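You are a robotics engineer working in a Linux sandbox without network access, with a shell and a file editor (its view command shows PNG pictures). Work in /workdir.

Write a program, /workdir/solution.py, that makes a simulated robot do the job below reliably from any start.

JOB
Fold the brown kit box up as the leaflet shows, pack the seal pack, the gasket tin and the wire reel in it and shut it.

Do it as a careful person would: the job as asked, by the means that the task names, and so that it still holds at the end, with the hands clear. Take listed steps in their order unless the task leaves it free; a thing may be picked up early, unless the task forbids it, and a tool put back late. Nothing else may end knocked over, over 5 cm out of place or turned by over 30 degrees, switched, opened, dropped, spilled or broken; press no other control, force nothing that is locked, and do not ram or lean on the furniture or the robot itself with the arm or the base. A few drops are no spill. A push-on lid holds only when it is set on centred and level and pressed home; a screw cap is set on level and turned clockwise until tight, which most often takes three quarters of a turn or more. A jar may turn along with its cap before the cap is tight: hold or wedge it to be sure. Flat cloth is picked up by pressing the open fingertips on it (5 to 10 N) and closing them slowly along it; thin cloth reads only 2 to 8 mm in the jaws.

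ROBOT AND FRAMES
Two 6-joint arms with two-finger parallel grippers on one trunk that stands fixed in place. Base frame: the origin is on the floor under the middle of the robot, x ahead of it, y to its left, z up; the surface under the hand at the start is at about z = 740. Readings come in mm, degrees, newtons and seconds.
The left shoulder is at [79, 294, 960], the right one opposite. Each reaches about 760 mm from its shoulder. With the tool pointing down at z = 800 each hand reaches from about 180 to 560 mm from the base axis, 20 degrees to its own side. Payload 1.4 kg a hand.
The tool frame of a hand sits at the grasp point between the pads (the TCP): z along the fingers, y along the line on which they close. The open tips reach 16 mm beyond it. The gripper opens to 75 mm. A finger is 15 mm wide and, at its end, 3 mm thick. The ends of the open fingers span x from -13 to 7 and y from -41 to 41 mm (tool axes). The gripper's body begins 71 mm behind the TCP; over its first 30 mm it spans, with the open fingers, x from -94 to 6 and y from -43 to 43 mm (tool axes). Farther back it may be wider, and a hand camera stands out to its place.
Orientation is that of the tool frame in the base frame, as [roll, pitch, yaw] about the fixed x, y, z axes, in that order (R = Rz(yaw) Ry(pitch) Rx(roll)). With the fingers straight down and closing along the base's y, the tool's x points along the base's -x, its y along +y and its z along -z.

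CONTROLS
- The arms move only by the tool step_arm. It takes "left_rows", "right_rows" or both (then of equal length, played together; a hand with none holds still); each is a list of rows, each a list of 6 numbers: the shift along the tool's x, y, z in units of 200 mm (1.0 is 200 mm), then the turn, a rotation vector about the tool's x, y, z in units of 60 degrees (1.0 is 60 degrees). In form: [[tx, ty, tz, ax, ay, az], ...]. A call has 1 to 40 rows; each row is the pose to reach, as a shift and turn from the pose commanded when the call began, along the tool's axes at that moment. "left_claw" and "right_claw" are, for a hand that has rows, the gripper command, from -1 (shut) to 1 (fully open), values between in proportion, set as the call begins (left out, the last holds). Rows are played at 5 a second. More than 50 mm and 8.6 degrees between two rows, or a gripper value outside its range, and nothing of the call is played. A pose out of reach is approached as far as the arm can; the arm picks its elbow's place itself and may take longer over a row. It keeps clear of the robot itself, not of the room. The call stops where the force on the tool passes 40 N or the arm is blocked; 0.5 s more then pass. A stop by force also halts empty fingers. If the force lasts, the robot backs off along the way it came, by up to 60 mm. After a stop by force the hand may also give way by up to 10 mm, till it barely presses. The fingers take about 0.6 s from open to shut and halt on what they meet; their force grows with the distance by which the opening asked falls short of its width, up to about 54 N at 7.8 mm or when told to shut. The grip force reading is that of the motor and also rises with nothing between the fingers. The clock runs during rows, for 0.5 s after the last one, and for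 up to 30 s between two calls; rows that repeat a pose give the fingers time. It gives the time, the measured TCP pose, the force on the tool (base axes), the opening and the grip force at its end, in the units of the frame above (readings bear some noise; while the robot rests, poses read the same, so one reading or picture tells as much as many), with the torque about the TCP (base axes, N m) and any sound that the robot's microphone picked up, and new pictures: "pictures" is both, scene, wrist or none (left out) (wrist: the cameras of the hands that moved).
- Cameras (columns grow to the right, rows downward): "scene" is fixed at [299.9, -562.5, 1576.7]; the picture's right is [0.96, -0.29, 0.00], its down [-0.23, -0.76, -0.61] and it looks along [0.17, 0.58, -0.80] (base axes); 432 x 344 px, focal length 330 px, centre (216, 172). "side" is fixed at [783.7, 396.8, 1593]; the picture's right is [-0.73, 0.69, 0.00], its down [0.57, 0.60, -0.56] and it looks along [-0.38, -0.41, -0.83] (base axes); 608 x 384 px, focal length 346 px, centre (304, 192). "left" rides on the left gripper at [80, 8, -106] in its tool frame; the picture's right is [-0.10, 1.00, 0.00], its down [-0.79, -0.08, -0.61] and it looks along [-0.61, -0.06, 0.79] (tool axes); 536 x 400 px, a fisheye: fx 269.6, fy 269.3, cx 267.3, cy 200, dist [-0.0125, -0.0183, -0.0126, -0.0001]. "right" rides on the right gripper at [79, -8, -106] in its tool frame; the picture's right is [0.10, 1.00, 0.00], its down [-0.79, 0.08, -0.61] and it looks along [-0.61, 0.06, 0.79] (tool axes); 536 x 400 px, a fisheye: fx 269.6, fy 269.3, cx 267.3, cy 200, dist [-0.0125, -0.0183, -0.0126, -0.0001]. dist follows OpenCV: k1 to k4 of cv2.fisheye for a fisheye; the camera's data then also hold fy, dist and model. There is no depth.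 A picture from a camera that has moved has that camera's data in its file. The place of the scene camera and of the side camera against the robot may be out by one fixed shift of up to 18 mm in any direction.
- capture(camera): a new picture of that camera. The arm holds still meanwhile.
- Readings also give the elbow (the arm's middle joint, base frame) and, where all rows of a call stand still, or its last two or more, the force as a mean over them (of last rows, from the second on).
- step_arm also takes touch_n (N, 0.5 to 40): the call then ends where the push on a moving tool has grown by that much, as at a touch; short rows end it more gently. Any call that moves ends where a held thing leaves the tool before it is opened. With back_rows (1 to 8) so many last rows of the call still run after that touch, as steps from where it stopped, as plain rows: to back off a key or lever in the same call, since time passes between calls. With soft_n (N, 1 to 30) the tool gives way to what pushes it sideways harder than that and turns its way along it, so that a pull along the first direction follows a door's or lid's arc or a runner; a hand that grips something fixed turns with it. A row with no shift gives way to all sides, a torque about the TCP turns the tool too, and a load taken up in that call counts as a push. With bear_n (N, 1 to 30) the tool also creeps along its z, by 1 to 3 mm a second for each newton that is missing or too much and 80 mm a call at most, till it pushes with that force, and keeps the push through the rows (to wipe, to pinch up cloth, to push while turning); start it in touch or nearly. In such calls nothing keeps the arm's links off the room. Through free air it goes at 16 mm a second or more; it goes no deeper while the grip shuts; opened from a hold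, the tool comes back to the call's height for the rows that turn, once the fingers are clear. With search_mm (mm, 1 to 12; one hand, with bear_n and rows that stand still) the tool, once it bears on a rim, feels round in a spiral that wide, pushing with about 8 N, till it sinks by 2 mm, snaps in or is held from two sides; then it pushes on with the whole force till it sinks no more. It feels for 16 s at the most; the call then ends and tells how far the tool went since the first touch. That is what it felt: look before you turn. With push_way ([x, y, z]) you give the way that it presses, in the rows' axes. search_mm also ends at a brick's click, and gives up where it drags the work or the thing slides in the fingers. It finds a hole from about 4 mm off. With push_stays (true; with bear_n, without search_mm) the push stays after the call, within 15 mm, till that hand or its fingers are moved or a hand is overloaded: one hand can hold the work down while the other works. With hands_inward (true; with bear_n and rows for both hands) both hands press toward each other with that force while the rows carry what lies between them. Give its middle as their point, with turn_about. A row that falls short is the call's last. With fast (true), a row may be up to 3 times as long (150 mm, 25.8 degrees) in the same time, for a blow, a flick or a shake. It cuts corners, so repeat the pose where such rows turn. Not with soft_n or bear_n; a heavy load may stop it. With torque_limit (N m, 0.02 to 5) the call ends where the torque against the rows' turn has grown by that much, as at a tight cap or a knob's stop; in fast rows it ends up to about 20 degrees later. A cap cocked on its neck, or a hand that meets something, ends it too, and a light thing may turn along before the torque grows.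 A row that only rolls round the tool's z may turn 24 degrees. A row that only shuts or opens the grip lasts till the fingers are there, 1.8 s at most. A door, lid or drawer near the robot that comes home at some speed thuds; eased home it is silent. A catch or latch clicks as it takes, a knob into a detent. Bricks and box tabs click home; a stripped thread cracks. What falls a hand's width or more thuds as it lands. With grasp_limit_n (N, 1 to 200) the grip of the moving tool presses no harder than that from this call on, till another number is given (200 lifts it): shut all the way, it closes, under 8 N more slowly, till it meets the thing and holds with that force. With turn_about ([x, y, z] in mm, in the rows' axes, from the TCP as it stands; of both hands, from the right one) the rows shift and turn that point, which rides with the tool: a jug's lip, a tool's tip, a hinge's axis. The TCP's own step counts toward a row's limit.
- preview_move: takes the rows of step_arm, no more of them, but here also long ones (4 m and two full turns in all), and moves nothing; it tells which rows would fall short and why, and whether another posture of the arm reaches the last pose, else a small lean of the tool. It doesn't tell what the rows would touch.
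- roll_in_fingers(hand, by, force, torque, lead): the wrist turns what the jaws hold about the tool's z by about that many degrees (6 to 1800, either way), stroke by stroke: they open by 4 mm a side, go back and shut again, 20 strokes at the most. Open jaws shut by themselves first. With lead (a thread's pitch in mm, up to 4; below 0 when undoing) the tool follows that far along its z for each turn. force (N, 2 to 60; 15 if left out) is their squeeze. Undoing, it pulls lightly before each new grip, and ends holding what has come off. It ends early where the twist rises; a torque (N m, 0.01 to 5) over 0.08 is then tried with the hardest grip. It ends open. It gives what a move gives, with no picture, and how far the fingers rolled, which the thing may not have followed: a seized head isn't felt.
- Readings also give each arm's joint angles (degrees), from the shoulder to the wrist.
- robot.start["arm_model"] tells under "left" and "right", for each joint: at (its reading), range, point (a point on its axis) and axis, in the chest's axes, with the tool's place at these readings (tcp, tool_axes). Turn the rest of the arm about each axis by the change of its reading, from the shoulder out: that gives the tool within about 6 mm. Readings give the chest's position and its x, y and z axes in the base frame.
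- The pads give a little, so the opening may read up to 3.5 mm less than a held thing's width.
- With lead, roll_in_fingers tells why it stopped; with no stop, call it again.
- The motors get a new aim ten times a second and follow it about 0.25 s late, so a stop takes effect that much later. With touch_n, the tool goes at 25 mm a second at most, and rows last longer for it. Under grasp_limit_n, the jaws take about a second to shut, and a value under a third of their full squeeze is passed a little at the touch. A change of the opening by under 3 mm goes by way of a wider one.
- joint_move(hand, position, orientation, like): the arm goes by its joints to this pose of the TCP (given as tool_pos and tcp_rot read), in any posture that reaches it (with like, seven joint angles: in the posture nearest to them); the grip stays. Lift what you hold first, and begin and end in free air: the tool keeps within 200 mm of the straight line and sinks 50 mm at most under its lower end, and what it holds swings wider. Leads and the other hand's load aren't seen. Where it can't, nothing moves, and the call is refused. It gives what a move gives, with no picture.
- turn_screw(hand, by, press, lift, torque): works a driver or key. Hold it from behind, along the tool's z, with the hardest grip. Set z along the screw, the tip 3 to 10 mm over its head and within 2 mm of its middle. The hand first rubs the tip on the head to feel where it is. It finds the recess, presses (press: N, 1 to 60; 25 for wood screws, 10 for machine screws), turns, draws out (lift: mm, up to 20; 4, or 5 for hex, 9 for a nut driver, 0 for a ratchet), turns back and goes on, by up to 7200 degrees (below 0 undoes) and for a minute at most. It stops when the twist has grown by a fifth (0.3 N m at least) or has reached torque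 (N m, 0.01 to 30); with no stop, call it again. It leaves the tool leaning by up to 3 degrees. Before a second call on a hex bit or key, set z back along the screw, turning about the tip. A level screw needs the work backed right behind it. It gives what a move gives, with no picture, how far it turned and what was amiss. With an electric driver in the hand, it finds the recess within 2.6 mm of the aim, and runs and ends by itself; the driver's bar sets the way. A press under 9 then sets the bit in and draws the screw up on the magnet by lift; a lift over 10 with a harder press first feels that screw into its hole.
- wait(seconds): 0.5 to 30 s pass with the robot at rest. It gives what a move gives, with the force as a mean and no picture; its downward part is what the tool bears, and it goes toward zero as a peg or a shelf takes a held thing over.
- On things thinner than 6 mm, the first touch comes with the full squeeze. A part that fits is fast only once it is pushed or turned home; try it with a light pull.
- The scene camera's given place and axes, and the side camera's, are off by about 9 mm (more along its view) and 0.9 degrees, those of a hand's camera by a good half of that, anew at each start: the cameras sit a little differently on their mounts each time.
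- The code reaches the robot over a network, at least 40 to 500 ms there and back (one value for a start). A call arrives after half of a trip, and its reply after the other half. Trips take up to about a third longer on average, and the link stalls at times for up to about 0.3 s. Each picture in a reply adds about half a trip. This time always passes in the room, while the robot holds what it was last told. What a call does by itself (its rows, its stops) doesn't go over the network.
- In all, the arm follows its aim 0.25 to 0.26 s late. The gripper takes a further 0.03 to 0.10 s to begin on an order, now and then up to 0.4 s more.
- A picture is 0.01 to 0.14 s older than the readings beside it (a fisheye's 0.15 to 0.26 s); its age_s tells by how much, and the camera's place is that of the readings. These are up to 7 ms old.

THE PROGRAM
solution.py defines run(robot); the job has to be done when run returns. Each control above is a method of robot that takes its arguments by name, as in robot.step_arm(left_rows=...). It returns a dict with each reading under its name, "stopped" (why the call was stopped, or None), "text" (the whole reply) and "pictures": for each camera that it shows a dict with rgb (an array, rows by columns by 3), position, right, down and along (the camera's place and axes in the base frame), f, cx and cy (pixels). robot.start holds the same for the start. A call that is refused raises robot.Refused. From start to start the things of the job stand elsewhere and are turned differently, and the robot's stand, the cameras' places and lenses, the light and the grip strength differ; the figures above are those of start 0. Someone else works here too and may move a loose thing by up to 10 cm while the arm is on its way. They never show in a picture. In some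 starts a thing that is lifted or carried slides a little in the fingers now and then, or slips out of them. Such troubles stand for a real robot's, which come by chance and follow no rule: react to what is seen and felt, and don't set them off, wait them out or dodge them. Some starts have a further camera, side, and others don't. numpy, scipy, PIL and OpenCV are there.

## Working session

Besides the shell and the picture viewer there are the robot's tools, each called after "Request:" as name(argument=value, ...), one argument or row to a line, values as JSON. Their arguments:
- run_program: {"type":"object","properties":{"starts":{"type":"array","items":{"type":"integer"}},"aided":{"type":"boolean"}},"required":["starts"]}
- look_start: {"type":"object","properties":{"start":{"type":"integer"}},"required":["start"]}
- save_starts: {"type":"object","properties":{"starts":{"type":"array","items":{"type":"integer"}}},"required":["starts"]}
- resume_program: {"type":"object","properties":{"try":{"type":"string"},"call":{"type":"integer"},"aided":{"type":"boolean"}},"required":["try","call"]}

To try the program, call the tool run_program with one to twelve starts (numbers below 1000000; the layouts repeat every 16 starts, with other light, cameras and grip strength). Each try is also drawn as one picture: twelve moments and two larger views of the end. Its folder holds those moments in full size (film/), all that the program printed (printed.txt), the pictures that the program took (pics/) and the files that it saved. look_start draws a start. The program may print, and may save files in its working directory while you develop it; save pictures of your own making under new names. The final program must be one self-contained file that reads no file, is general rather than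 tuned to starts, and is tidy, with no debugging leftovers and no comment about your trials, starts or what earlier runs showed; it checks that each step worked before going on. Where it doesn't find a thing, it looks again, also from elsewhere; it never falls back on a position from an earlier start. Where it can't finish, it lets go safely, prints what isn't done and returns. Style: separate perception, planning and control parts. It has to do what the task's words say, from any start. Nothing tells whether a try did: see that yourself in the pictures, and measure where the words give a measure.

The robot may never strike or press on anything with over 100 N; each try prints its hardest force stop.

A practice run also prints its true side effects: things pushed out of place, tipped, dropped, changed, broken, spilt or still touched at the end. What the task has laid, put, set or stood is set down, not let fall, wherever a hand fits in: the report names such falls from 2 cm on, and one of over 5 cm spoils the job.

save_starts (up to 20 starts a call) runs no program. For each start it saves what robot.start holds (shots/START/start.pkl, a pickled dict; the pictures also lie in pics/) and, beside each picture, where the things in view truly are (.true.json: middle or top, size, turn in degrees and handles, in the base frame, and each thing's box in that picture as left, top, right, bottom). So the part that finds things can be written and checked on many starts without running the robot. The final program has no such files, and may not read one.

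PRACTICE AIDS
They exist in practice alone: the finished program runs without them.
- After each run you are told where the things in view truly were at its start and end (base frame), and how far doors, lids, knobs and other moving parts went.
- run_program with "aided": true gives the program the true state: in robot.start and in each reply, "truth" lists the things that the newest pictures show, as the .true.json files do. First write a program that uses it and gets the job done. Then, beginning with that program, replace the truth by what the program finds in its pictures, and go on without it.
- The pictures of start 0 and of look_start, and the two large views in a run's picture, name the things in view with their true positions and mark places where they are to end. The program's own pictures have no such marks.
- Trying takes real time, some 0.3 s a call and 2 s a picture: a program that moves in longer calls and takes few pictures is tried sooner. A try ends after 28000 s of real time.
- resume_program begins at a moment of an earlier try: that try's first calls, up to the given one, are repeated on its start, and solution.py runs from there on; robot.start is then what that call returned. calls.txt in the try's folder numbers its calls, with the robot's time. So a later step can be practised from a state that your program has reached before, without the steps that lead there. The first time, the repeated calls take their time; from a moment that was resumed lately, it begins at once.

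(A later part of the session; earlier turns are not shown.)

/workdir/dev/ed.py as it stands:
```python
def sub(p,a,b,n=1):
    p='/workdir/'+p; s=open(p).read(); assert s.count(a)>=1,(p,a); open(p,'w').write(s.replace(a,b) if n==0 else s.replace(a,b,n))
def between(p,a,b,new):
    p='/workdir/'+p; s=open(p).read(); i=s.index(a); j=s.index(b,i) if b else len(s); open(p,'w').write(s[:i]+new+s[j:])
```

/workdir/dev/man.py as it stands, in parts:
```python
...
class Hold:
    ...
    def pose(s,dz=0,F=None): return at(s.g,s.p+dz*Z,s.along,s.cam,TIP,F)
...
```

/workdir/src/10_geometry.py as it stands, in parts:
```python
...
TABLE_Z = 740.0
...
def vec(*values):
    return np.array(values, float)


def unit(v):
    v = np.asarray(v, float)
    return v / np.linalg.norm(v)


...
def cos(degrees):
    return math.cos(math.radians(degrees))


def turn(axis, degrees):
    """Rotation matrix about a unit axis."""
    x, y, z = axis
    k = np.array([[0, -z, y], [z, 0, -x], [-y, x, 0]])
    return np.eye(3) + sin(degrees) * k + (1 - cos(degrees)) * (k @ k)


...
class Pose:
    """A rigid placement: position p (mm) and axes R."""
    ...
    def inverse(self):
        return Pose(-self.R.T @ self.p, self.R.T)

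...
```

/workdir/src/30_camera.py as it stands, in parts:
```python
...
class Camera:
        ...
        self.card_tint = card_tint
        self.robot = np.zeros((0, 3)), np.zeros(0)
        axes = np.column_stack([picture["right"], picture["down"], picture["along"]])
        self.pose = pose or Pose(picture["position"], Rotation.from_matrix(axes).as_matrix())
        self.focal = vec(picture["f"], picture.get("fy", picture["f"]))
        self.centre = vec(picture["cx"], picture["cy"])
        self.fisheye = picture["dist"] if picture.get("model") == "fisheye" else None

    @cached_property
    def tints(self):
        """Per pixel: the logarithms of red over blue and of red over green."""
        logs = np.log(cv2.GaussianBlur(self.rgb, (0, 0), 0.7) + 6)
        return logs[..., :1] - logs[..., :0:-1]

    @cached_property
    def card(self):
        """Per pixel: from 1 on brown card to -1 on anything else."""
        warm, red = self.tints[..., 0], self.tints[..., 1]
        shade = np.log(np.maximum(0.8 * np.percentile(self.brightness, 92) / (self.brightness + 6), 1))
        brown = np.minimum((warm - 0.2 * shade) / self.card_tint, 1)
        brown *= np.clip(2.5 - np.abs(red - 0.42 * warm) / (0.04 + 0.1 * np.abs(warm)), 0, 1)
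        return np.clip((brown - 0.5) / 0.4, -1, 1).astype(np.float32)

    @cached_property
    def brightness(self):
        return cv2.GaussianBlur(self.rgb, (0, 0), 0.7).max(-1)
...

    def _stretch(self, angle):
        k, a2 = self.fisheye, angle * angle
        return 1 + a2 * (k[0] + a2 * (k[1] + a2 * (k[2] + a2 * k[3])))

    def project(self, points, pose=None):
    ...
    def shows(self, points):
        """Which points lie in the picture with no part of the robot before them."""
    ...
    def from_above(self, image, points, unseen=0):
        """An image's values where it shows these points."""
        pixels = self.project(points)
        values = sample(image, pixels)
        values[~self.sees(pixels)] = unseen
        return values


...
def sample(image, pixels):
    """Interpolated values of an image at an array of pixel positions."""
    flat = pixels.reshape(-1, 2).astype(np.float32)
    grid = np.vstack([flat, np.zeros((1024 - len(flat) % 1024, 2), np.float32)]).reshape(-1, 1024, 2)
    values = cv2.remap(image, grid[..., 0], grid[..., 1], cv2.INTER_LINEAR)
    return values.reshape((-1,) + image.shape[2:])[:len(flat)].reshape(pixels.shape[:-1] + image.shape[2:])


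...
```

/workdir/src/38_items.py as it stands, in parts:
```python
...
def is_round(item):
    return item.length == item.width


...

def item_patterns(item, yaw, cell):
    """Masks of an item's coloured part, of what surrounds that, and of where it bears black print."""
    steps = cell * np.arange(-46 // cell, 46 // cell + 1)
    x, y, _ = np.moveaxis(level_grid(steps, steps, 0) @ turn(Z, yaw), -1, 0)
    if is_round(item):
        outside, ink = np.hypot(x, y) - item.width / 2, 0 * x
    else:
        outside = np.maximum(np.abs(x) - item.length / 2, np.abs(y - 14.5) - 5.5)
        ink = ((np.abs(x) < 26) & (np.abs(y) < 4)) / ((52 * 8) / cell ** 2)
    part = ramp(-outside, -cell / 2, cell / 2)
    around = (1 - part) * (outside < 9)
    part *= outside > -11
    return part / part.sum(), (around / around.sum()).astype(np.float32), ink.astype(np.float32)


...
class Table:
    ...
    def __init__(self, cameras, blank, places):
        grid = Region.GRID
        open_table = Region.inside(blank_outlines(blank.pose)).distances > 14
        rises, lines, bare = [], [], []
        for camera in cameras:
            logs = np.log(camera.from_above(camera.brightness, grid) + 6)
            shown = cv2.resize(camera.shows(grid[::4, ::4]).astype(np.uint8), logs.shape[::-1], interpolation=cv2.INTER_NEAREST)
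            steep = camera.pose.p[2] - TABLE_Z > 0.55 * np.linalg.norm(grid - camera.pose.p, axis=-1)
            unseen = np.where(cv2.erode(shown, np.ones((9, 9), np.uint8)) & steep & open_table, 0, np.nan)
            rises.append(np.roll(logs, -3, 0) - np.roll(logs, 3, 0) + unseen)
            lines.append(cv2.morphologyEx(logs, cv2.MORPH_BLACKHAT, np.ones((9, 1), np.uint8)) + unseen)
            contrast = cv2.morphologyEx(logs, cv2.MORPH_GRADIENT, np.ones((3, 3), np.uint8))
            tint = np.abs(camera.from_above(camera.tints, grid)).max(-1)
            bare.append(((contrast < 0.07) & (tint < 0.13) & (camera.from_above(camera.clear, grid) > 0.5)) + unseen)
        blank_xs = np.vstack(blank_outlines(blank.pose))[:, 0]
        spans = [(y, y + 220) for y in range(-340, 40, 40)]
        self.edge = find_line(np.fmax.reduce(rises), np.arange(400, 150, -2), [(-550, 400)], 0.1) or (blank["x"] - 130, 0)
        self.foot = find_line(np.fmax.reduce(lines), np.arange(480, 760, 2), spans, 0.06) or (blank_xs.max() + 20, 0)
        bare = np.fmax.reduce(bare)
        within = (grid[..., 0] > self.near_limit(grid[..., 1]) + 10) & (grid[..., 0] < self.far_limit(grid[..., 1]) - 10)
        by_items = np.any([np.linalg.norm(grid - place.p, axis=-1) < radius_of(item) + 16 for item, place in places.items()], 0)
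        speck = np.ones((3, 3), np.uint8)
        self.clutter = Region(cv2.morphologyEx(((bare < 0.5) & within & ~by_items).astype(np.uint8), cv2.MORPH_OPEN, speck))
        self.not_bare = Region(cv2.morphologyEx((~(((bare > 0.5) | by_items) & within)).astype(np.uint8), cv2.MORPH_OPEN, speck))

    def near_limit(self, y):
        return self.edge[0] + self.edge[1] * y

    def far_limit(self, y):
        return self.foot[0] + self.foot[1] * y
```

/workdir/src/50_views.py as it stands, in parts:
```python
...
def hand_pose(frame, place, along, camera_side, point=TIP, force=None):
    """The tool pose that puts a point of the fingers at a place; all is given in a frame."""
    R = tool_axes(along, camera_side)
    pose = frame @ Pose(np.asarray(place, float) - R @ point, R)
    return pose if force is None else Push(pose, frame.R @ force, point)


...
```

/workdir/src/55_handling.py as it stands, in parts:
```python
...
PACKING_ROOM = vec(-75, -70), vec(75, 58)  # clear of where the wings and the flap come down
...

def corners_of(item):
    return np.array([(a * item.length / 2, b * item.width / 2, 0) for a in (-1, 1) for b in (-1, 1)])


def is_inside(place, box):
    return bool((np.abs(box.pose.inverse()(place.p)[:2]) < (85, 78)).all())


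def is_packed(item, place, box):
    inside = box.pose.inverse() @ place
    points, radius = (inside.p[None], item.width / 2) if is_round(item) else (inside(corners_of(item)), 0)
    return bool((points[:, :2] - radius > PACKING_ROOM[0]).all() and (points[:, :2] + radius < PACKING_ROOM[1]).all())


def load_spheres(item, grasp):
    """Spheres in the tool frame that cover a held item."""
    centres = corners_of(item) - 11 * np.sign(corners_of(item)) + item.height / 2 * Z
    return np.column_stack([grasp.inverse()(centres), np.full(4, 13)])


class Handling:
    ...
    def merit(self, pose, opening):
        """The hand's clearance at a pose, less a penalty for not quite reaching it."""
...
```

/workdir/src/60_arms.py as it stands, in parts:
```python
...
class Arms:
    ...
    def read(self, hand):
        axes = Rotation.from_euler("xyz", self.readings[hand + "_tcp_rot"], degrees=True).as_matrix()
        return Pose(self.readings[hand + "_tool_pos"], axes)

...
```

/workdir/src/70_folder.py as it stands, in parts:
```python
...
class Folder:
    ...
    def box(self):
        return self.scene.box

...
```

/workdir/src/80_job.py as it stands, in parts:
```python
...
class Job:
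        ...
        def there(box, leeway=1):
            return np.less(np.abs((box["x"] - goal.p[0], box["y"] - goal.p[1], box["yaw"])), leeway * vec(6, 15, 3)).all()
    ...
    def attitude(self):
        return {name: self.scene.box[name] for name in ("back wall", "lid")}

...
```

```bash
cd /workdir; cat > src/39_tumbled.py <<'EOF'


LIES = np.eye(3), turn(X, 90), turn(Y, 90)  # flat, on a side or the rim, on an end


def is_standing(place):
    return place.R[2, 2] < 0.5


def item_edges(item):
    """Points on an item's edges about its middle, the edges' directions, and the normals of the faces that meet there."""
    corners, up, samples = outline_of(item), item.height / 2 * Z, []
    for a, b, c in zip(corners, np.roll(corners, -1, 0), np.roll(corners, -2, 0)):
        face, following = unit(np.cross(b - a, Z)), unit(np.cross(c - b, Z))
        for start, end, other in ((a + up, b + up, Z), (a - up, b - up, -Z), (b - up, b + up, following)):
            points = np.linspace(start, end, 1 + 2 * round(np.linalg.norm(end - start) / 8))[1::2]
            samples += [(point, unit(end - start), face, other) for point in points]
    return np.moveaxis(samples, 1, 0)


class EdgeMatcher:
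    """Finds an item by its edges, for one that has tumbled may not show its colours."""

    def __init__(self, cameras, item):
        self.item, self.edges, self.views = item, item_edges(item), []
        for camera in cameras:
            coloured = cv2.dilate(item.hue(*np.moveaxis(camera.tints, -1, 0)) * camera.clear, np.ones((19, 19), np.uint8))
            foreign = cv2.blur(np.maximum(camera.card, 1 - camera.clear) * (1 - coloured), (15, 15))
            self.views.append((camera, foreign, cv2.blur(np.linalg.norm(camera.edges, axis=-1), (81, 81))))

    def support(self, camera, middles, attitude):
        """How well the picture bears out the visible edges. Those that run the same way as most others count less."""
        points, tangents, faces, others = self.edges @ attitude.T
        points = middles[:, None] + points
        first, second = (((camera.pose.p - points) * normals).sum(-1) > 0 for normals in (faces, others))
        pixels = camera.project(points)
        steps = (camera.project(points + tangents) - pixels) @ (1, 1j)
        ways = np.exp(2j * np.angle(steps))
        agreement = (sample(camera.edges, pixels) @ (1, 1j) / ways).real
        weights = np.abs(steps) * ((first ^ second) + 0.5 * (first & second & ((faces * others).sum(-1) < 0.5)))
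        weights *= 1 - 0.6 * np.cos(np.angle((weights * agreement * ways).sum(1, keepdims=True) / ways))
        return (weights * agreement).sum(1) / (weights.sum(1) + 2)

    def scores(self, middles, attitudes):
        total, count = np.zeros((len(attitudes), len(middles))), 0
        for camera, foreign, busy in self.views:
            shown, doubt = camera.shows(middles), camera.from_above(foreign, middles)
            likely = shown & (doubt < 0.8) & (camera.from_above(busy, middles) > 0.05)
            total[:, likely] += [self.support(camera, middles[likely], attitude) for attitude in attitudes] - 0.5 * doubt[likely]
            count += shown
        return total / np.maximum(count, min(1.4, len(self.views)))

    def find(self, spots):
        """The item's best pose near one of some spots on the table, and how well it matches (0 to 1)."""
        found = []
        for lie in LIES[:2] if is_round(self.item) else LIES:
            middles, yaws = spots + (self.edges[0] @ lie[2]).max() * Z, range(0, 180, 15)
            for kept, cell in ((12, 1.2), (1, 0.5), (1, 0)):
                scores = self.scores(middles, [turn(Z, yaw) @ lie for yaw in yaws])
                best, yaw = middles[np.argsort(-scores.max(0))[:kept]], yaws[scores.max(1).argmax()]
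                middles = np.array([middle + cell * vec(i, j, 0) for middle in best for i in range(-2, 3) for j in range(-2, 3)])
                yaws = range(0, 180, 5) if kept > 1 else range(yaw - 4, yaw + 5, 2)
            found.append((Pose(best[0], turn(Z, yaw) @ lie) @ Pose(-self.item.height / 2 * Z), scores.max()))
        return max(found, key=lambda option: option[1])
EOF
cat > /tmp/ed2.py <<'EOF'
exec(open('dev/ed.py').read())
sub('src/30_camera.py','''    def _stretch(self, angle):''','''    @cached_property
    def edges(self):
        """Per pixel: the direction of a sharp edge, with its angle doubled, as a vector of length 0 to 1."""
        logs = np.log(self.rgb + 20).mean(-1)
        down, right = np.gradient(cv2.GaussianBlur(logs, (0, 0), 1.2) - 0.6 * cv2.GaussianBlur(logs, (0, 0), 4))
        strength = down ** 2 + right ** 2
        scale = 0.9 * strength + 0.1 * cv2.dilate(strength, np.ones((7, 7), np.uint8)) + 0.008 ** 2
        return np.dstack([down ** 2 - right ** 2, -2 * down * right]) / scale[..., None]

    def _stretch(self, angle):''')
sub('src/38_items.py','''def item_patterns(''','''def corners_of(item):
    return np.array([(1, 1, 0), (-1, 1, 0), (-1, -1, 0), (1, -1, 0)]) * vec(item.length, item.width, 0) / 2


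def outline_of(item):
    if is_round(item):
        return np.array([item.width / 2 * turn(Z, angle) @ X for angle in range(0, 360, 20)])
    return corners_of(item)


def item_patterns(''')
sub('src/38_items.py','''        within = (grid[..., 0] > self.near_limit(grid[..., 1]) + 10) & (grid[..., 0] < self.far_limit(grid[..., 1]) - 10)
''','''        within = self.holds(grid, 10)
''')
sub('src/38_items.py','''        return self.foot[0] + self.foot[1] * y
''','''        return self.foot[0] + self.foot[1] * y

    def holds(self, points, margin=0):
        x, y = points[..., 0], points[..., 1]
        return (x > self.near_limit(y) + margin) & (x < self.far_limit(y) - margin)
''')
between('src/55_handling.py','def corners_of','def is_inside','')
between('src/55_handling.py','def is_packed','def load_spheres','''def is_packed(item, place, box):
    points = (box.pose.inverse() @ place)(outline_of(item))[:, :2]
    return bool(((points > PACKING_ROOM[0]) & (points < PACKING_ROOM[1])).all())


''')
open('src/55_handling.py','a').write('''
    def stroke(self, place):
        """Two poses between which shut fingers tip over an item that stands on edge, rather away from the table's edge."""
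        middle, options = place(self.item.height / 2 * Z), []
        top = middle + (middle[2] - TABLE_Z - 10) * Z
        for way in (place.R[:, 2], -place.R[:, 2]):
            for axes in (turn(Z, yaw) @ turn(Y, lean) for lean in (0, 20, -20) for yaw in range(0, 360, 45)):
                poses = [hand_pose(Pose(), top + distance * way, axes @ -Z, axes @ -X) for distance in (-26, 32)]
                options.append((min(self.merit(pose, 0) for pose in poses) + way[0] + 20 * axes[2, 2], poses))
        return max(options, key=lambda option: option[0])[1]
''')
EOF
cat dev/ed.py; python3 /tmp/ed2.py; sed -n 30,50p src/55_handling.py
```

```text
def sub(p,a,b,n=1):
    p='/workdir/'+p; s=open(p).read(); assert s.count(a)>=1,(p,a); open(p,'w').write(s.replace(a,b) if n==0 else s.replace(a,b,n))
def between(p,a,b,new):
    p='/workdir/'+p; s=open(p).read(); i=s.index(a); j=s.index(b,i) if b else len(s); open(p,'w').write(s[:i]+new+s[j:])
    return [spots[k] for k in np.argsort(cost) if room[k] > 4]


def hand_for(place):
    return "left" if place.p[1] > -50 else "right"


def is_inside(place, box):
    return bool((np.abs(box.pose.inverse()(place.p)[:2]) < (85, 78)).all())


def is_packed(item, place, box):
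    points = (box.pose.inverse() @ place)(outline_of(item))[:, :2]
    return bool(((points > PACKING_ROOM[0]) & (points < PACKING_ROOM[1])).all())


def load_spheres(item, grasp):
    """Spheres in the tool frame that cover a held item."""
    centres = corners_of(item) - 11 * np.sign(corners_of(item)) + item.height / 2 * Z
    return np.column_stack([grasp.inverse()(centres), np.full(4, 13)])
```

```bash
cd /workdir; ls; wc -l src/*; diff -rq src old/src_073
```

```text
dev
old
pics
runs
shots
solution.py
src
start0
v
   225 src/10_geometry.py
   132 src/20_box.py
   177 src/30_camera.py
   202 src/33_fit.py
    44 src/36_calibrate.py
   166 src/38_items.py
    64 src/39_tumbled.py
   132 src/40_plan.py
    55 src/50_views.py
   205 src/52_folds.py
    99 src/55_handling.py
   146 src/60_arms.py
    57 src/65_eyes.py
    76 src/67_scene.py
   324 src/70_folder.py
    70 src/75_packer.py
   159 src/80_job.py
  2333 total
Files src/30_camera.py and old/src_073/30_camera.py differ
Files src/38_items.py and old/src_073/38_items.py differ
Only in src: 39_tumbled.py
Files src/55_handling.py and old/src_073/55_handling.py differ
```

```bash
cd /workdir; cat src/38_items* src/39_tumbled*
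```

```text
def greenness(warm, red):
    return ramp(np.minimum(-red, warm - red + 0.05), 0.04, 0.12)


def redness(warm, red):
    return ramp(red, 0.15, 0.3) * ramp(1.45 * red - warm, -0.05, 0.05)


def blueness(warm, red):
    return ramp(-warm, 0.08, 0.25)


Item = namedtuple("Item", "name length width height hue")
ITEMS = (Item("seal pack", 62, 40, 20, blueness), Item("gasket tin", 48, 48, 19, greenness),
         Item("wire reel", 44, 44, 19, redness))


def is_round(item):
    return item.length == item.width


def radius_of(item):
    return item.width / 2 if is_round(item) else math.hypot(item.length, item.width) / 2


def corners_of(item):
    return np.array([(1, 1, 0), (-1, 1, 0), (-1, -1, 0), (1, -1, 0)]) * vec(item.length, item.width, 0) / 2


def outline_of(item):
    if is_round(item):
        return np.array([item.width / 2 * turn(Z, angle) @ X for angle in range(0, 360, 20)])
    return corners_of(item)


def item_patterns(item, yaw, cell):
    """Masks of an item's coloured part, of what surrounds that, and of where it bears black print."""
    steps = cell * np.arange(-46 // cell, 46 // cell + 1)
    x, y, _ = np.moveaxis(level_grid(steps, steps, 0) @ turn(Z, yaw), -1, 0)
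    if is_round(item):
        outside, ink = np.hypot(x, y) - item.width / 2, 0 * x
    else:
        outside = np.maximum(np.abs(x) - item.length / 2, np.abs(y - 14.5) - 5.5)
        ink = ((np.abs(x) < 26) & (np.abs(y) < 4)) / ((52 * 8) / cell ** 2)
    part = ramp(-outside, -cell / 2, cell / 2)
    around = (1 - part) * (outside < 9)
    part *= outside > -11
    return part / part.sum(), (around / around.sum()).astype(np.float32), ink.astype(np.float32)


def match_item(camera, item, xs, ys, yaws, floor):
    """The best score and place (x, y, yaw) of an item's top in one picture."""
    cell = xs[1] - xs[0]
    grid = level_grid(xs, ys, floor + item.height)
    clear = camera.from_above(camera.clear, grid)
    hue = camera.from_above(item.hue(*np.moveaxis(camera.tints, -1, 0)), grid) * clear
    logs = np.log(camera.from_above(camera.brightness, grid) + 6)
    ink = ramp(cv2.morphologyEx(logs, cv2.MORPH_BLACKHAT, np.ones((11 // cell | 1,) * 2, np.uint8)), 0, 0.2) * clear * (1 - hue)
    ink -= cv2.GaussianBlur(ramp(camera.from_above(camera.card, grid), -0.5, 0.5), (0, 0), 3 / cell)
    best = (-np.inf,)
    for yaw in [0] if is_round(item) else yaws:
        fills = [cv2.matchTemplate(image, pattern, cv2.TM_CCORR)
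                 for image, pattern in zip((hue, np.maximum(hue, 0.3 * (1 - clear)), ink), item_patterns(item, yaw, cell))]
        scores = fills[0] * (0.7 if not is_round(item) else 1) * (1 + 0.6 * fills[2]) - 2 * fills[1]
        row, column = np.unravel_index(scores.argmax(), scores.shape)
        best = max(best, (scores.max(), xs[row + 46 // cell], ys[column + 46 // cell], yaw))
    return best


def find_item(cameras, item, near=(440, -70), reach=(300, 620), floor=0):
    """The pose of the foot of an item, and how well it matches (0 to 1)."""
    xs, ys = (round(middle) + np.arange(-span - 46, span + 47, 2) for middle, span in zip(near, reach))
    found = [match_item(camera, item, xs, ys, range(0, 360, 10), floor) for camera in cameras]
    camera, (_, x, y, yaw) = max(zip(cameras, found), key=lambda pair: pair[1])
    score, x, y, yaw = match_item(camera, item, x + np.arange(-52, 53), y + np.arange(-52, 53), range(yaw - 10, yaw + 11, 2), floor)
    return table_pose(x, y, yaw).shifted(floor * Z), score


class Region:
    """A part of the table top, given as a mask on a grid."""

    CELL = 2
    XS, YS = np.arange(130, 800, CELL), np.arange(-660, 560, CELL)
    GRID = level_grid(XS, YS, 0)

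    def __init__(self, mask):
        self.distances = self.CELL * cv2.distanceTransform((mask == 0).astype(np.uint8), cv2.DIST_L2, 5).clip(0, 1000)

    @classmethod
    def cells(cls, points):
        return np.round((np.asarray(points)[..., :2] - cls.GRID[0, 0, :2]) / cls.CELL).astype(np.int32)

    @classmethod
    def inside(cls, polygons):
        mask = np.zeros(cls.GRID.shape[:2], np.uint8)
        for polygon in polygons:
            cv2.fillPoly(mask, [cls.cells(polygon)[:, ::-1]], 1)
        return cls(mask)

    def distance(self, points):
        cells = np.clip(self.cells(points), 0, np.subtract(self.distances.shape, 1))
        return self.distances[cells[..., 0], cells[..., 1]]


def blank_outlines(pose):
    return [pose(panel.outline) for panel in PANELS.values()]


def find_line(evidence, xs, spans, least):
    """The first line (x at y = 0, slope) across the table that shows evidence over most of one of the spans; or None."""
    evidence = np.nan_to_num(np.fmax.reduce([np.roll(evidence, shift, 0) for shift in (-1, 0, 1)]), nan=np.inf)
    slopes, lines = np.arange(-0.2, 0.201, 0.01), []
    for low, high in spans:
        columns, middle = np.flatnonzero((Region.YS > low) & (Region.YS < high)), (low + high) / 2
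        rows = (xs[:, None, None] + slopes[:, None] * (Region.YS[columns] - middle) - Region.XS[0]) / Region.CELL
        values = np.sort(evidence[np.round(rows).astype(int).clip(0, len(Region.XS) - 1), columns])
        seen = np.isfinite(values).sum(-1, keepdims=True)
        strengths = np.where(seen > 60, np.take_along_axis(values, seen // 4, -1), 0)[..., 0]
        for first in np.flatnonzero(strengths.max(1) > least)[:1]:
            row, column = np.unravel_index(strengths[first:first + 6].argmax(), strengths.shape)
            lines.append((strengths[first + row, column], xs[first + row] - slopes[column] * middle, slopes[column]))
    if not lines:
        return None
    first = min(lines, key=lambda line: (line[1] - xs[0]) * (xs[1] - xs[0]))
    return max(line for line in lines if abs(line[1] - first[1]) < 35)[1:]


class Table:
    """A top view of the table round the flat blank: its near edge, the foot of the leaflet, and what else is on it."""

    def __init__(self, cameras, blank, places):
        grid = Region.GRID
        open_table = Region.inside(blank_outlines(blank.pose)).distances > 14
        rises, lines, bare = [], [], []
        for camera in cameras:
            logs = np.log(camera.from_above(camera.brightness, grid) + 6)
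            shown = cv2.resize(camera.shows(grid[::4, ::4]).astype(np.uint8), logs.shape[::-1], interpolation=cv2.INTER_NEAREST)
            steep = camera.pose.p[2] - TABLE_Z > 0.55 * np.linalg.norm(grid - camera.pose.p, axis=-1)
            unseen = np.where(cv2.erode(shown, np.ones((9, 9), np.uint8)) & steep & open_table, 0, np.nan)
            rises.append(np.roll(logs, -3, 0) - np.roll(logs, 3, 0) + unseen)
            lines.append(cv2.morphologyEx(logs, cv2.MORPH_BLACKHAT, np.ones((9, 1), np.uint8)) + unseen)
            contrast = cv2.morphologyEx(logs, cv2.MORPH_GRADIENT, np.ones((3, 3), np.uint8))
            tint = np.abs(camera.from_above(camera.tints, grid)).max(-1)
            bare.append(((contrast < 0.07) & (tint < 0.13) & (camera.from_above(camera.clear, grid) > 0.5)) + unseen)
        blank_xs = np.vstack(blank_outlines(blank.pose))[:, 0]
        spans = [(y, y + 220) for y in range(-340, 40, 40)]
        self.edge = find_line(np.fmax.reduce(rises), np.arange(400, 150, -2), [(-550, 400)], 0.1) or (blank["x"] - 130, 0)
        self.foot = find_line(np.fmax.reduce(lines), np.arange(480, 760, 2), spans, 0.06) or (blank_xs.max() + 20, 0)
        bare = np.fmax.reduce(bare)
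        within = self.holds(grid, 10)
        by_items = np.any([np.linalg.norm(grid - place.p, axis=-1) < radius_of(item) + 16 for item, place in places.items()], 0)
        speck = np.ones((3, 3), np.uint8)
        self.clutter = Region(cv2.morphologyEx(((bare < 0.5) & within & ~by_items).astype(np.uint8), cv2.MORPH_OPEN, speck))
        self.not_bare = Region(cv2.morphologyEx((~(((bare > 0.5) | by_items) & within)).astype(np.uint8), cv2.MORPH_OPEN, speck))

    def near_limit(self, y):
        return self.edge[0] + self.edge[1] * y

    def far_limit(self, y):
        return self.foot[0] + self.foot[1] * y

    def holds(self, points, margin=0):
        x, y = points[..., 0], points[..., 1]
        return (x > self.near_limit(y) + margin) & (x < self.far_limit(y) - margin)


LIES = np.eye(3), turn(X, 90), turn(Y, 90)  # flat, on a side or the rim, on an end


def is_standing(place):
    return place.R[2, 2] < 0.5


def item_edges(item):
    """Points on an item's edges about its middle, the edges' directions, and the normals of the faces that meet there."""
    corners, up, samples = outline_of(item), item.height / 2 * Z, []
    for a, b, c in zip(corners, np.roll(corners, -1, 0), np.roll(corners, -2, 0)):
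        face, following = unit(np.cross(b - a, Z)), unit(np.cross(c - b, Z))
        for start, end, other in ((a + up, b + up, Z), (a - up, b - up, -Z), (b - up, b + up, following)):
            points = np.linspace(start, end, 1 + 2 * round(np.linalg.norm(end - start) / 8))[1::2]
            samples += [(point, unit(end - start), face, other) for point in points]
    return np.moveaxis(samples, 1, 0)


class EdgeMatcher:
    """Finds an item by its edges, for one that has tumbled may not show its colours."""

    def __init__(self, cameras, item):
        self.item, self.edges, self.views = item, item_edges(item), []
        for camera in cameras:
            coloured = cv2.dilate(item.hue(*np.moveaxis(camera.tints, -1, 0)) * camera.clear, np.ones((19, 19), np.uint8))
            foreign = cv2.blur(np.maximum(camera.card, 1 - camera.clear) * (1 - coloured), (15, 15))
            self.views.append((camera, foreign, cv2.blur(np.linalg.norm(camera.edges, axis=-1), (81, 81))))

    def support(self, camera, middles, attitude):
        """How well the picture bears out the visible edges. Those that run the same way as most others count less."""
        points, tangents, faces, others = self.edges @ attitude.T
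        points = middles[:, None] + points
        first, second = (((camera.pose.p - points) * normals).sum(-1) > 0 for normals in (faces, others))
        pixels = camera.project(points)
        steps = (camera.project(points + tangents) - pixels) @ (1, 1j)
        ways = np.exp(2j * np.angle(steps))
        agreement = (sample(camera.edges, pixels) @ (1, 1j) / ways).real
        weights = np.abs(steps) * ((first ^ second) + 0.5 * (first & second & ((faces * others).sum(-1) < 0.5)))
        weights *= 1 - 0.6 * np.cos(np.angle((weights * agreement * ways).sum(1, keepdims=True) / ways))
        return (weights * agreement).sum(1) / (weights.sum(1) + 2)

    def scores(self, middles, attitudes):
        total, count = np.zeros((len(attitudes), len(middles))), 0
        for camera, foreign, busy in self.views:
            shown, doubt = camera.shows(middles), camera.from_above(foreign, middles)
            likely = shown & (doubt < 0.8) & (camera.from_above(busy, middles) > 0.05)
            total[:, likely] += [self.support(camera, middles[likely], attitude) for attitude in attitudes] - 0.5 * doubt[likely]
            count += shown
        return total / np.maximum(count, min(1.4, len(self.views)))

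    def find(self, spots):
        """The item's best pose near one of some spots on the table, and how well it matches (0 to 1)."""
        found = []
        for lie in LIES[:2] if is_round(self.item) else LIES:
            middles, yaws = spots + (self.edges[0] @ lie[2]).max() * Z, range(0, 180, 15)
            for kept, cell in ((12, 1.2), (1, 0.5), (1, 0)):
                scores = self.scores(middles, [turn(Z, yaw) @ lie for yaw in yaws])
                best, yaw = middles[np.argsort(-scores.max(0))[:kept]], yaws[scores.max(1).argmax()]
                middles = np.array([middle + cell * vec(i, j, 0) for middle in best for i in range(-2, 3) for j in range(-2, 3)])
                yaws = range(0, 180, 5) if kept > 1 else range(yaw - 4, yaw + 5, 2)
            found.append((Pose(best[0], turn(Z, yaw) @ lie) @ Pose(-self.item.height / 2 * Z), scores.max()))
        return max(found, key=lambda option: option[1])
```

```bash
cd /workdir; cat src/67_scene* src/75_packer* src/80_job*
```

```text
class Scene:
    """What is known of the box, the items and the table. It is kept up to date by looking."""

    def __init__(self, arms):
        self.arms, self.eyes = arms, Eyes(arms)
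        self.box = self.table = None
        self.places = {}
        self.fixed = ()

    def update(self, box=None, but=None):
        self.box = box or self.box
        self.arms.router.avoid(self.box, self.table, {item: place for item, place in self.places.items() if item != but})

    def survey(self):
        """Finds the blank, the items and the free part of the table."""
        shots = []
        for shift in (0, 60, -40):
            shots += self.eyes.tour(survey_views(shift))
            rough = self.eyes.learn_colours(shots)
            blank = rough and self.eyes.learn_arms(shots, rough)
            if blank:
                break
        else:
            raise Failed("the flat blank was not found")
        self.update(blank)
        cameras = [self.eyes.develop(shot) for shot in shots]
        for item in ITEMS:
            self.places[item] = find_item(cameras, item)[0]
            cameras.append(self.locate(item))
        self.table = Table(cameras, blank, self.places)
        self.update()

    def calibrate(self):
        """Learns the arms' errors precisely, round the place where the blank now lies."""
        for _ in range(2):
            blank = self.eyes.learn_arms(self.eyes.tour(calibration_views(self.box)), self.box)
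            if blank:
                return self.update(blank)
            self.inspect()
        raise Failed("the hand cameras do not agree on the blank")

    def locate(self, item):
        """Looks at an item from close by, searching the table if it is not where it was. Gives the last picture."""
        for shift in (0, 60, -40, None):
            for _ in range(3):
                guess = self.places[item]
                hand = hand_for(guess)
                camera = self.eyes.develop(self.eyes.tour([{hand: item_view(guess), other_hand(hand): None}])[0])
                place, match = find_item([camera], item, guess.p[:2], (130, 130))
                if match < 0.4:
                    break
                self.places[item] = place
                self.update()
                if place.gap(guess)[0] < 45:
                    return camera
            if shift is not None:
                self.places[item] = find_item([self.eyes.develop(shot) for shot in self.eyes.tour(survey_views(shift))], item)[0]
        raise Failed(f"the {item.name} was not found")

    def inspect(self, expected=None, done=None):
        """Measures the box. Some of its values may have changed, presumably to those expected.

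        If it does not look done at first sight, it gets a second look from elsewhere.
        """
        before, expected, cameras = self.box, expected or {}, []
        self.update(before.changed(expected))
        for poses in box_views(self.box) + survey_views()[1:]:
            cameras += [self.eyes.develop(shot) for shot in self.eyes.tour([poses])]
            fit = measure_box(cameras, before, expected, self.fixed)
            if fit.quality > 0.7 - 0.04 * len(cameras):
                self.update(fit.box)
                if done is None or done(fit.box) or len(cameras) > 2:
                    return
        raise Failed("the box is not in a state that can be made out")


# ---------------------------------------------------------------- control: moving the items

class Packer:
    """Picks items up and sets them down."""

    SQUEEZE = 20

    def __init__(self, arms, scene):
        self.arms, self.scene = arms, scene

    def move(self, item, targets, height):
        """Carries an item at this height to one of some places."""
        arms, scene = self.arms, self.scene
        hand = hand_for(scene.places[item])
        handling = Handling(arms.router, scene.table, hand, item)
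        grasp = self.approach(item, handling)
        target = handling.setting(targets, grasp, item.width + 12)
        source = scene.places[item] @ grasp
        try:
            arms.follow({hand: [source.shifted(30 * Z), source]}, step=12, hold=2)
            arms.follow({hand: [source]}, {hand: 0}, hold=5, grasp_limit_n=self.SQUEEZE)
            self.check_hold(hand, item)
            arms.loads[hand] = load_spheres(item, grasp)
            arms.follow({hand: [source.shifted(height * Z)]}, step=15)
            self.check_hold(hand, item)
            arms.travel({hand: (target @ grasp).shifted(height * Z)})
            self.check_hold(hand, item)
            arms.follow({hand: [(target @ grasp).shifted(15 * Z)]}, step=15, hold=1)
            arms.follow({hand: [Push(target @ grasp, -1.5 * Z)]}, step=6, hold=1)
            scene.places[item] = target
        finally:
            self.let_go(hand, item)

    def approach(self, item, handling):
        """Brings the open hand over an item and sees that it is still there. Gives the grasp."""
        arms, scene, hand = self.arms, self.scene, handling.hand
        opening = min(75, item.width + 24)
        for _ in range(3):
            guess = scene.places[item]
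            scene.update(but=item)
            grasp = handling.grasp(guess, opening)
            arms.travel({hand: (guess @ grasp).shifted(60 * Z), other_hand(hand): None}, {hand: opening}, hold=2)
            place, match = find_item([scene.eyes.look(hand)], item, guess.p[:2], (130, 130))
            if match < 0.4:
                break
            scene.places[item] = place
            if np.less(place.gap(guess), (10, 15)).all():
                return grasp
        raise Mishap("the item is not there")

    def check_hold(self, hand, item):
        if self.arms.opening(hand) < item.height - 5:
            raise Mishap("the item is not in the hand")

    def let_go(self, hand, item):
        """Opens the hand and lifts it; an item that it still holds in the air is first lowered until it rests."""
        arms = self.arms
        here = arms.tool(hand)
        if len(arms.loads[hand]) and here(TIP)[2] > TABLE_Z + 15:
            with suppress(Mishap):
                arms.follow({hand: [here]}, {hand: 0}, hold=5, grasp_limit_n=self.SQUEEZE)
                self.check_hold(hand, item)
                arms.follow({hand: [here.shifted((TABLE_Z + 4 - here(TIP)[2]) * Z)]}, step=5, touch_n=4)
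            here = arms.tool(hand)
        arms.loads[hand] = np.zeros((0, 4))
        arms.follow({hand: [here]}, {hand: min(75, max(arms.opening(hand), item.width) + 12)}, hold=3, grasp_limit_n=200)
        arms.follow({hand: [backed_off(here, 25), backed_off(here, 25).shifted(50 * Z)]}, step=15)
        self.scene.update()


# ---------------------------------------------------------------- control: the job

class Job:
    """The steps of the job in their order. Each is checked by eye, and tried again if it has not worked."""

    def __init__(self, robot):
        self.arms = Arms(robot)
        self.scene = Scene(self.arms)
        self.folder, self.packer = Folder(self.arms, self.scene), Packer(self.arms, self.scene)

    def steps(self):
        return [("find the blank and the items", self.scene.survey), ("make room", self.make_room),
                ("lay the blank ready", self.lay_ready), ("crease the sides", self.crease_sides),
                ("raise the sides", self.raise_sides), ("fold the ears in", self.fold_ears),
                ("raise the front wall", self.raise_front), ("lock the inner wall", self.lock_front),
                ("raise the back wall", self.raise_back), ("fold the wings", self.fold_wings),
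                ("fold the flap", self.fold_flap), ("pack the items", self.pack), ("shut the lid", self.shut)]

    def attempt(self, done, move, expected, attempt=0):
        """Makes a move, which should give the expected angles, and looks at the result."""
        try:
            move(attempt)
        except Mishap:
            self.arms.let_go()
        self.scene.inspect(expected, done)

    def improve(self, done, move, expected, tries):
        """Repeats a move until the box is seen to be done, and tells whether it is."""
        for attempt in range(tries):
            if not done(self.scene.box):
                self.recentre()
                self.attempt(done, move, expected, attempt)
        return done(self.scene.box)

    def achieve(self, done, move, expected, tries=3):
        if not self.improve(done, move, expected, tries):
            raise Failed(f"it did not work in {tries} tries")

    def handle(self, item, done, targets, height):
        """Moves an item until it has been set down and is seen to lie well."""
        set_down = True
        for _ in range(5):
            if set_down and done(self.scene.places[item]):
                return
            set_down = False
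            with suppress(Mishap):
                self.packer.move(item, targets(), height)
                set_down = True
            self.scene.locate(item)
        if not done(self.scene.places[item]):
            raise Failed(f"the {item.name} could not be moved")

    def make_room(self):
        scene = self.scene
        needed = needed_room(scene.box, work_place(scene.table))
        for item in ITEMS:
            def spots():
                found = parking_spots(item, scene.places, scene.table, needed)
                if not found:
                    raise Failed(f"there is no room for the {item.name}")
                return [Pose(spot, turn(Z, yaw) @ scene.places[item].R) for spot in found[:12:4] for yaw in (0, 40, -40, 90, -90)]
            self.handle(item, lambda place: needed.distance(place.p) > radius_of(item) - 4, spots, 35)

    def drag_to(self, goal):
        """Drags the box until it is seen at its goal, and tells whether it has at least come near."""
        def there(box, leeway=1):
            return np.less(np.abs((box["x"] - goal.p[0], box["y"] - goal.p[1], box["yaw"])), leeway * vec(6, 15, 3)).all()
        for _ in range(3):
            if not there(self.scene.box):
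                self.attempt(there, lambda attempt: self.folder.drag(goal), {})
        return there(self.scene.box, 2.5)

    def recentre(self):
        """Drags the box back if it has strayed from where both hands can work on it, as long as it is open and empty."""
        box, x = self.scene.box, work_place(self.scene.table).p[0]
        if box["back wall"] + box["lid"] > 70 or any(is_inside(place, box) for place in self.scene.places.values()):
            return
        x, nearest = (max(x, 418), 403) if min(box[side(NEAR)], box[side(FAR)]) > 60 else (x, min(x - 8, 368))
        if not max(x - 30, nearest) < box["x"] < x + 30 or abs(box["y"] - 15) > 45 or abs(box["yaw"]) > 9:
            self.drag_to(table_pose(x, 15, 0))

    def lay_ready(self):
        if not self.drag_to(work_place(self.scene.table)):
            raise Failed("the blank does not slide to its place")
        self.scene.calibrate()

    def crease_sides(self):
        self.achieve(lambda box: flap_height(box) > 14, self.folder.lift_lid, {"back wall": 0, "lid": 11, "flap": 2}, 6)
        self.achieve(lambda box: is_creased(box, NEAR) and is_creased(box, FAR), self.folder.crease_sides,
                     {side(NEAR): 22, side(FAR): 22, "lid": 11, "flap": 17, "y": self.scene.box["y"] + 15})

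    def raise_sides(self):
        for s in (FAR, NEAR):
            self.achieve(lambda box: box[side(s)] > 75, partial(self.folder.raise_side, s), {side(s): 82})

    def fold_ears(self):
        for t, least, rest in ((FRONT, 72, 85), (BACK, 84, 91)):
            for s in (FAR, NEAR):
                self.achieve(lambda box: box[ear(s, t)] > least, partial(self.folder.fold_ear, s, t), {ear(s, t): rest, side(s): 84})

    def raise_front(self):
        self.achieve(lambda box: box["front wall"] > 4, self.folder.crease_front, {"front wall": 10})
        self.achieve(lambda box: box["front wall"] > 35, self.folder.raise_front, {"front wall": 52, "wall top": 34, "inner wall": 14})

    def lock_front(self):
        scene, folder = self.scene, self.folder
        locked = {"front wall": 90, "wall top": 80, "inner wall": 99, ear(NEAR, FRONT): 90, ear(FAR, FRONT): 90}
        if not self.improve(lambda box: folder.tabs_home(), folder.lock_front, {**locked, side(NEAR): 89, side(FAR): 89}, 5):
            if scene.box["front wall"] < 83 or scene.box["wall top"] + scene.box["inner wall"] < 155:
                raise Failed("the inner wall does not stay in")
            print("The tabs of the inner wall were not heard to click home.")
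        scene.fixed = tuple(locked)
        scene.update(scene.box.changed(locked))

    def raise_back(self):
        self.achieve(lambda box: box["back wall"] + box["lid"] > 40, self.folder.raise_back, {"back wall": 29, "lid": 23, "flap": -2})

    def attitude(self):
        return {name: self.scene.box[name] for name in ("back wall", "lid")}

    def fold_wings(self):
        for s, rest in ((NEAR, 86), (FAR, 80)):
            self.achieve(lambda box: box[wing(s)] > 70, partial(self.folder.fold_wing, s), {wing(s): rest, **self.attitude()})
        self.attempt(None, partial(self.folder.fold_wing, FAR), {wing(FAR): 86, **self.attitude()})
        for s in (FAR, NEAR):
            self.improve(lambda box: box[wing(s)] > 82, partial(self.folder.fold_wing, s), {wing(s): 86, **self.attitude()}, 2)

    def fold_flap(self):
        self.achieve(lambda box: box["flap"] > 40, self.folder.fold_flap, {"back wall": 6, "lid": 22, "flap": 52})

    def pack(self):
        scene = self.scene
        self.recentre()
        for item in ITEMS:
            def spots():
                yaws = range(0, 360, 20 if is_round(item) else 180)
                return [scene.box.pose @ Pose((*SPOTS[item], CARD), turn(Z, yaw)) for yaw in yaws]
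            self.handle(item, lambda place: is_packed(item, place, scene.box), spots, 72)
        scene.inspect(self.attitude())

    def shut(self):
        self.achieve(lambda box: box["back wall"] + box["lid"] > 166 and box["flap"] > 30, self.folder.shut,
                     {"back wall": 88, "lid": 94, "flap": 85}, 4)


def run(robot):
    job = Job(robot)
    steps = job.steps()
    try:
        while steps:
            steps[0][1]()
            del steps[0]
    except (Failed, Mishap, robot.Refused) as trouble:
        print(f"Not done: {', '.join(name for name, _ in steps)} ({trouble}).")
        job.arms.let_go()
    with suppress(Mishap, robot.Refused):
        job.arms.travel(dict.fromkeys(HANDS), dict.fromkeys(HANDS, 75))
```

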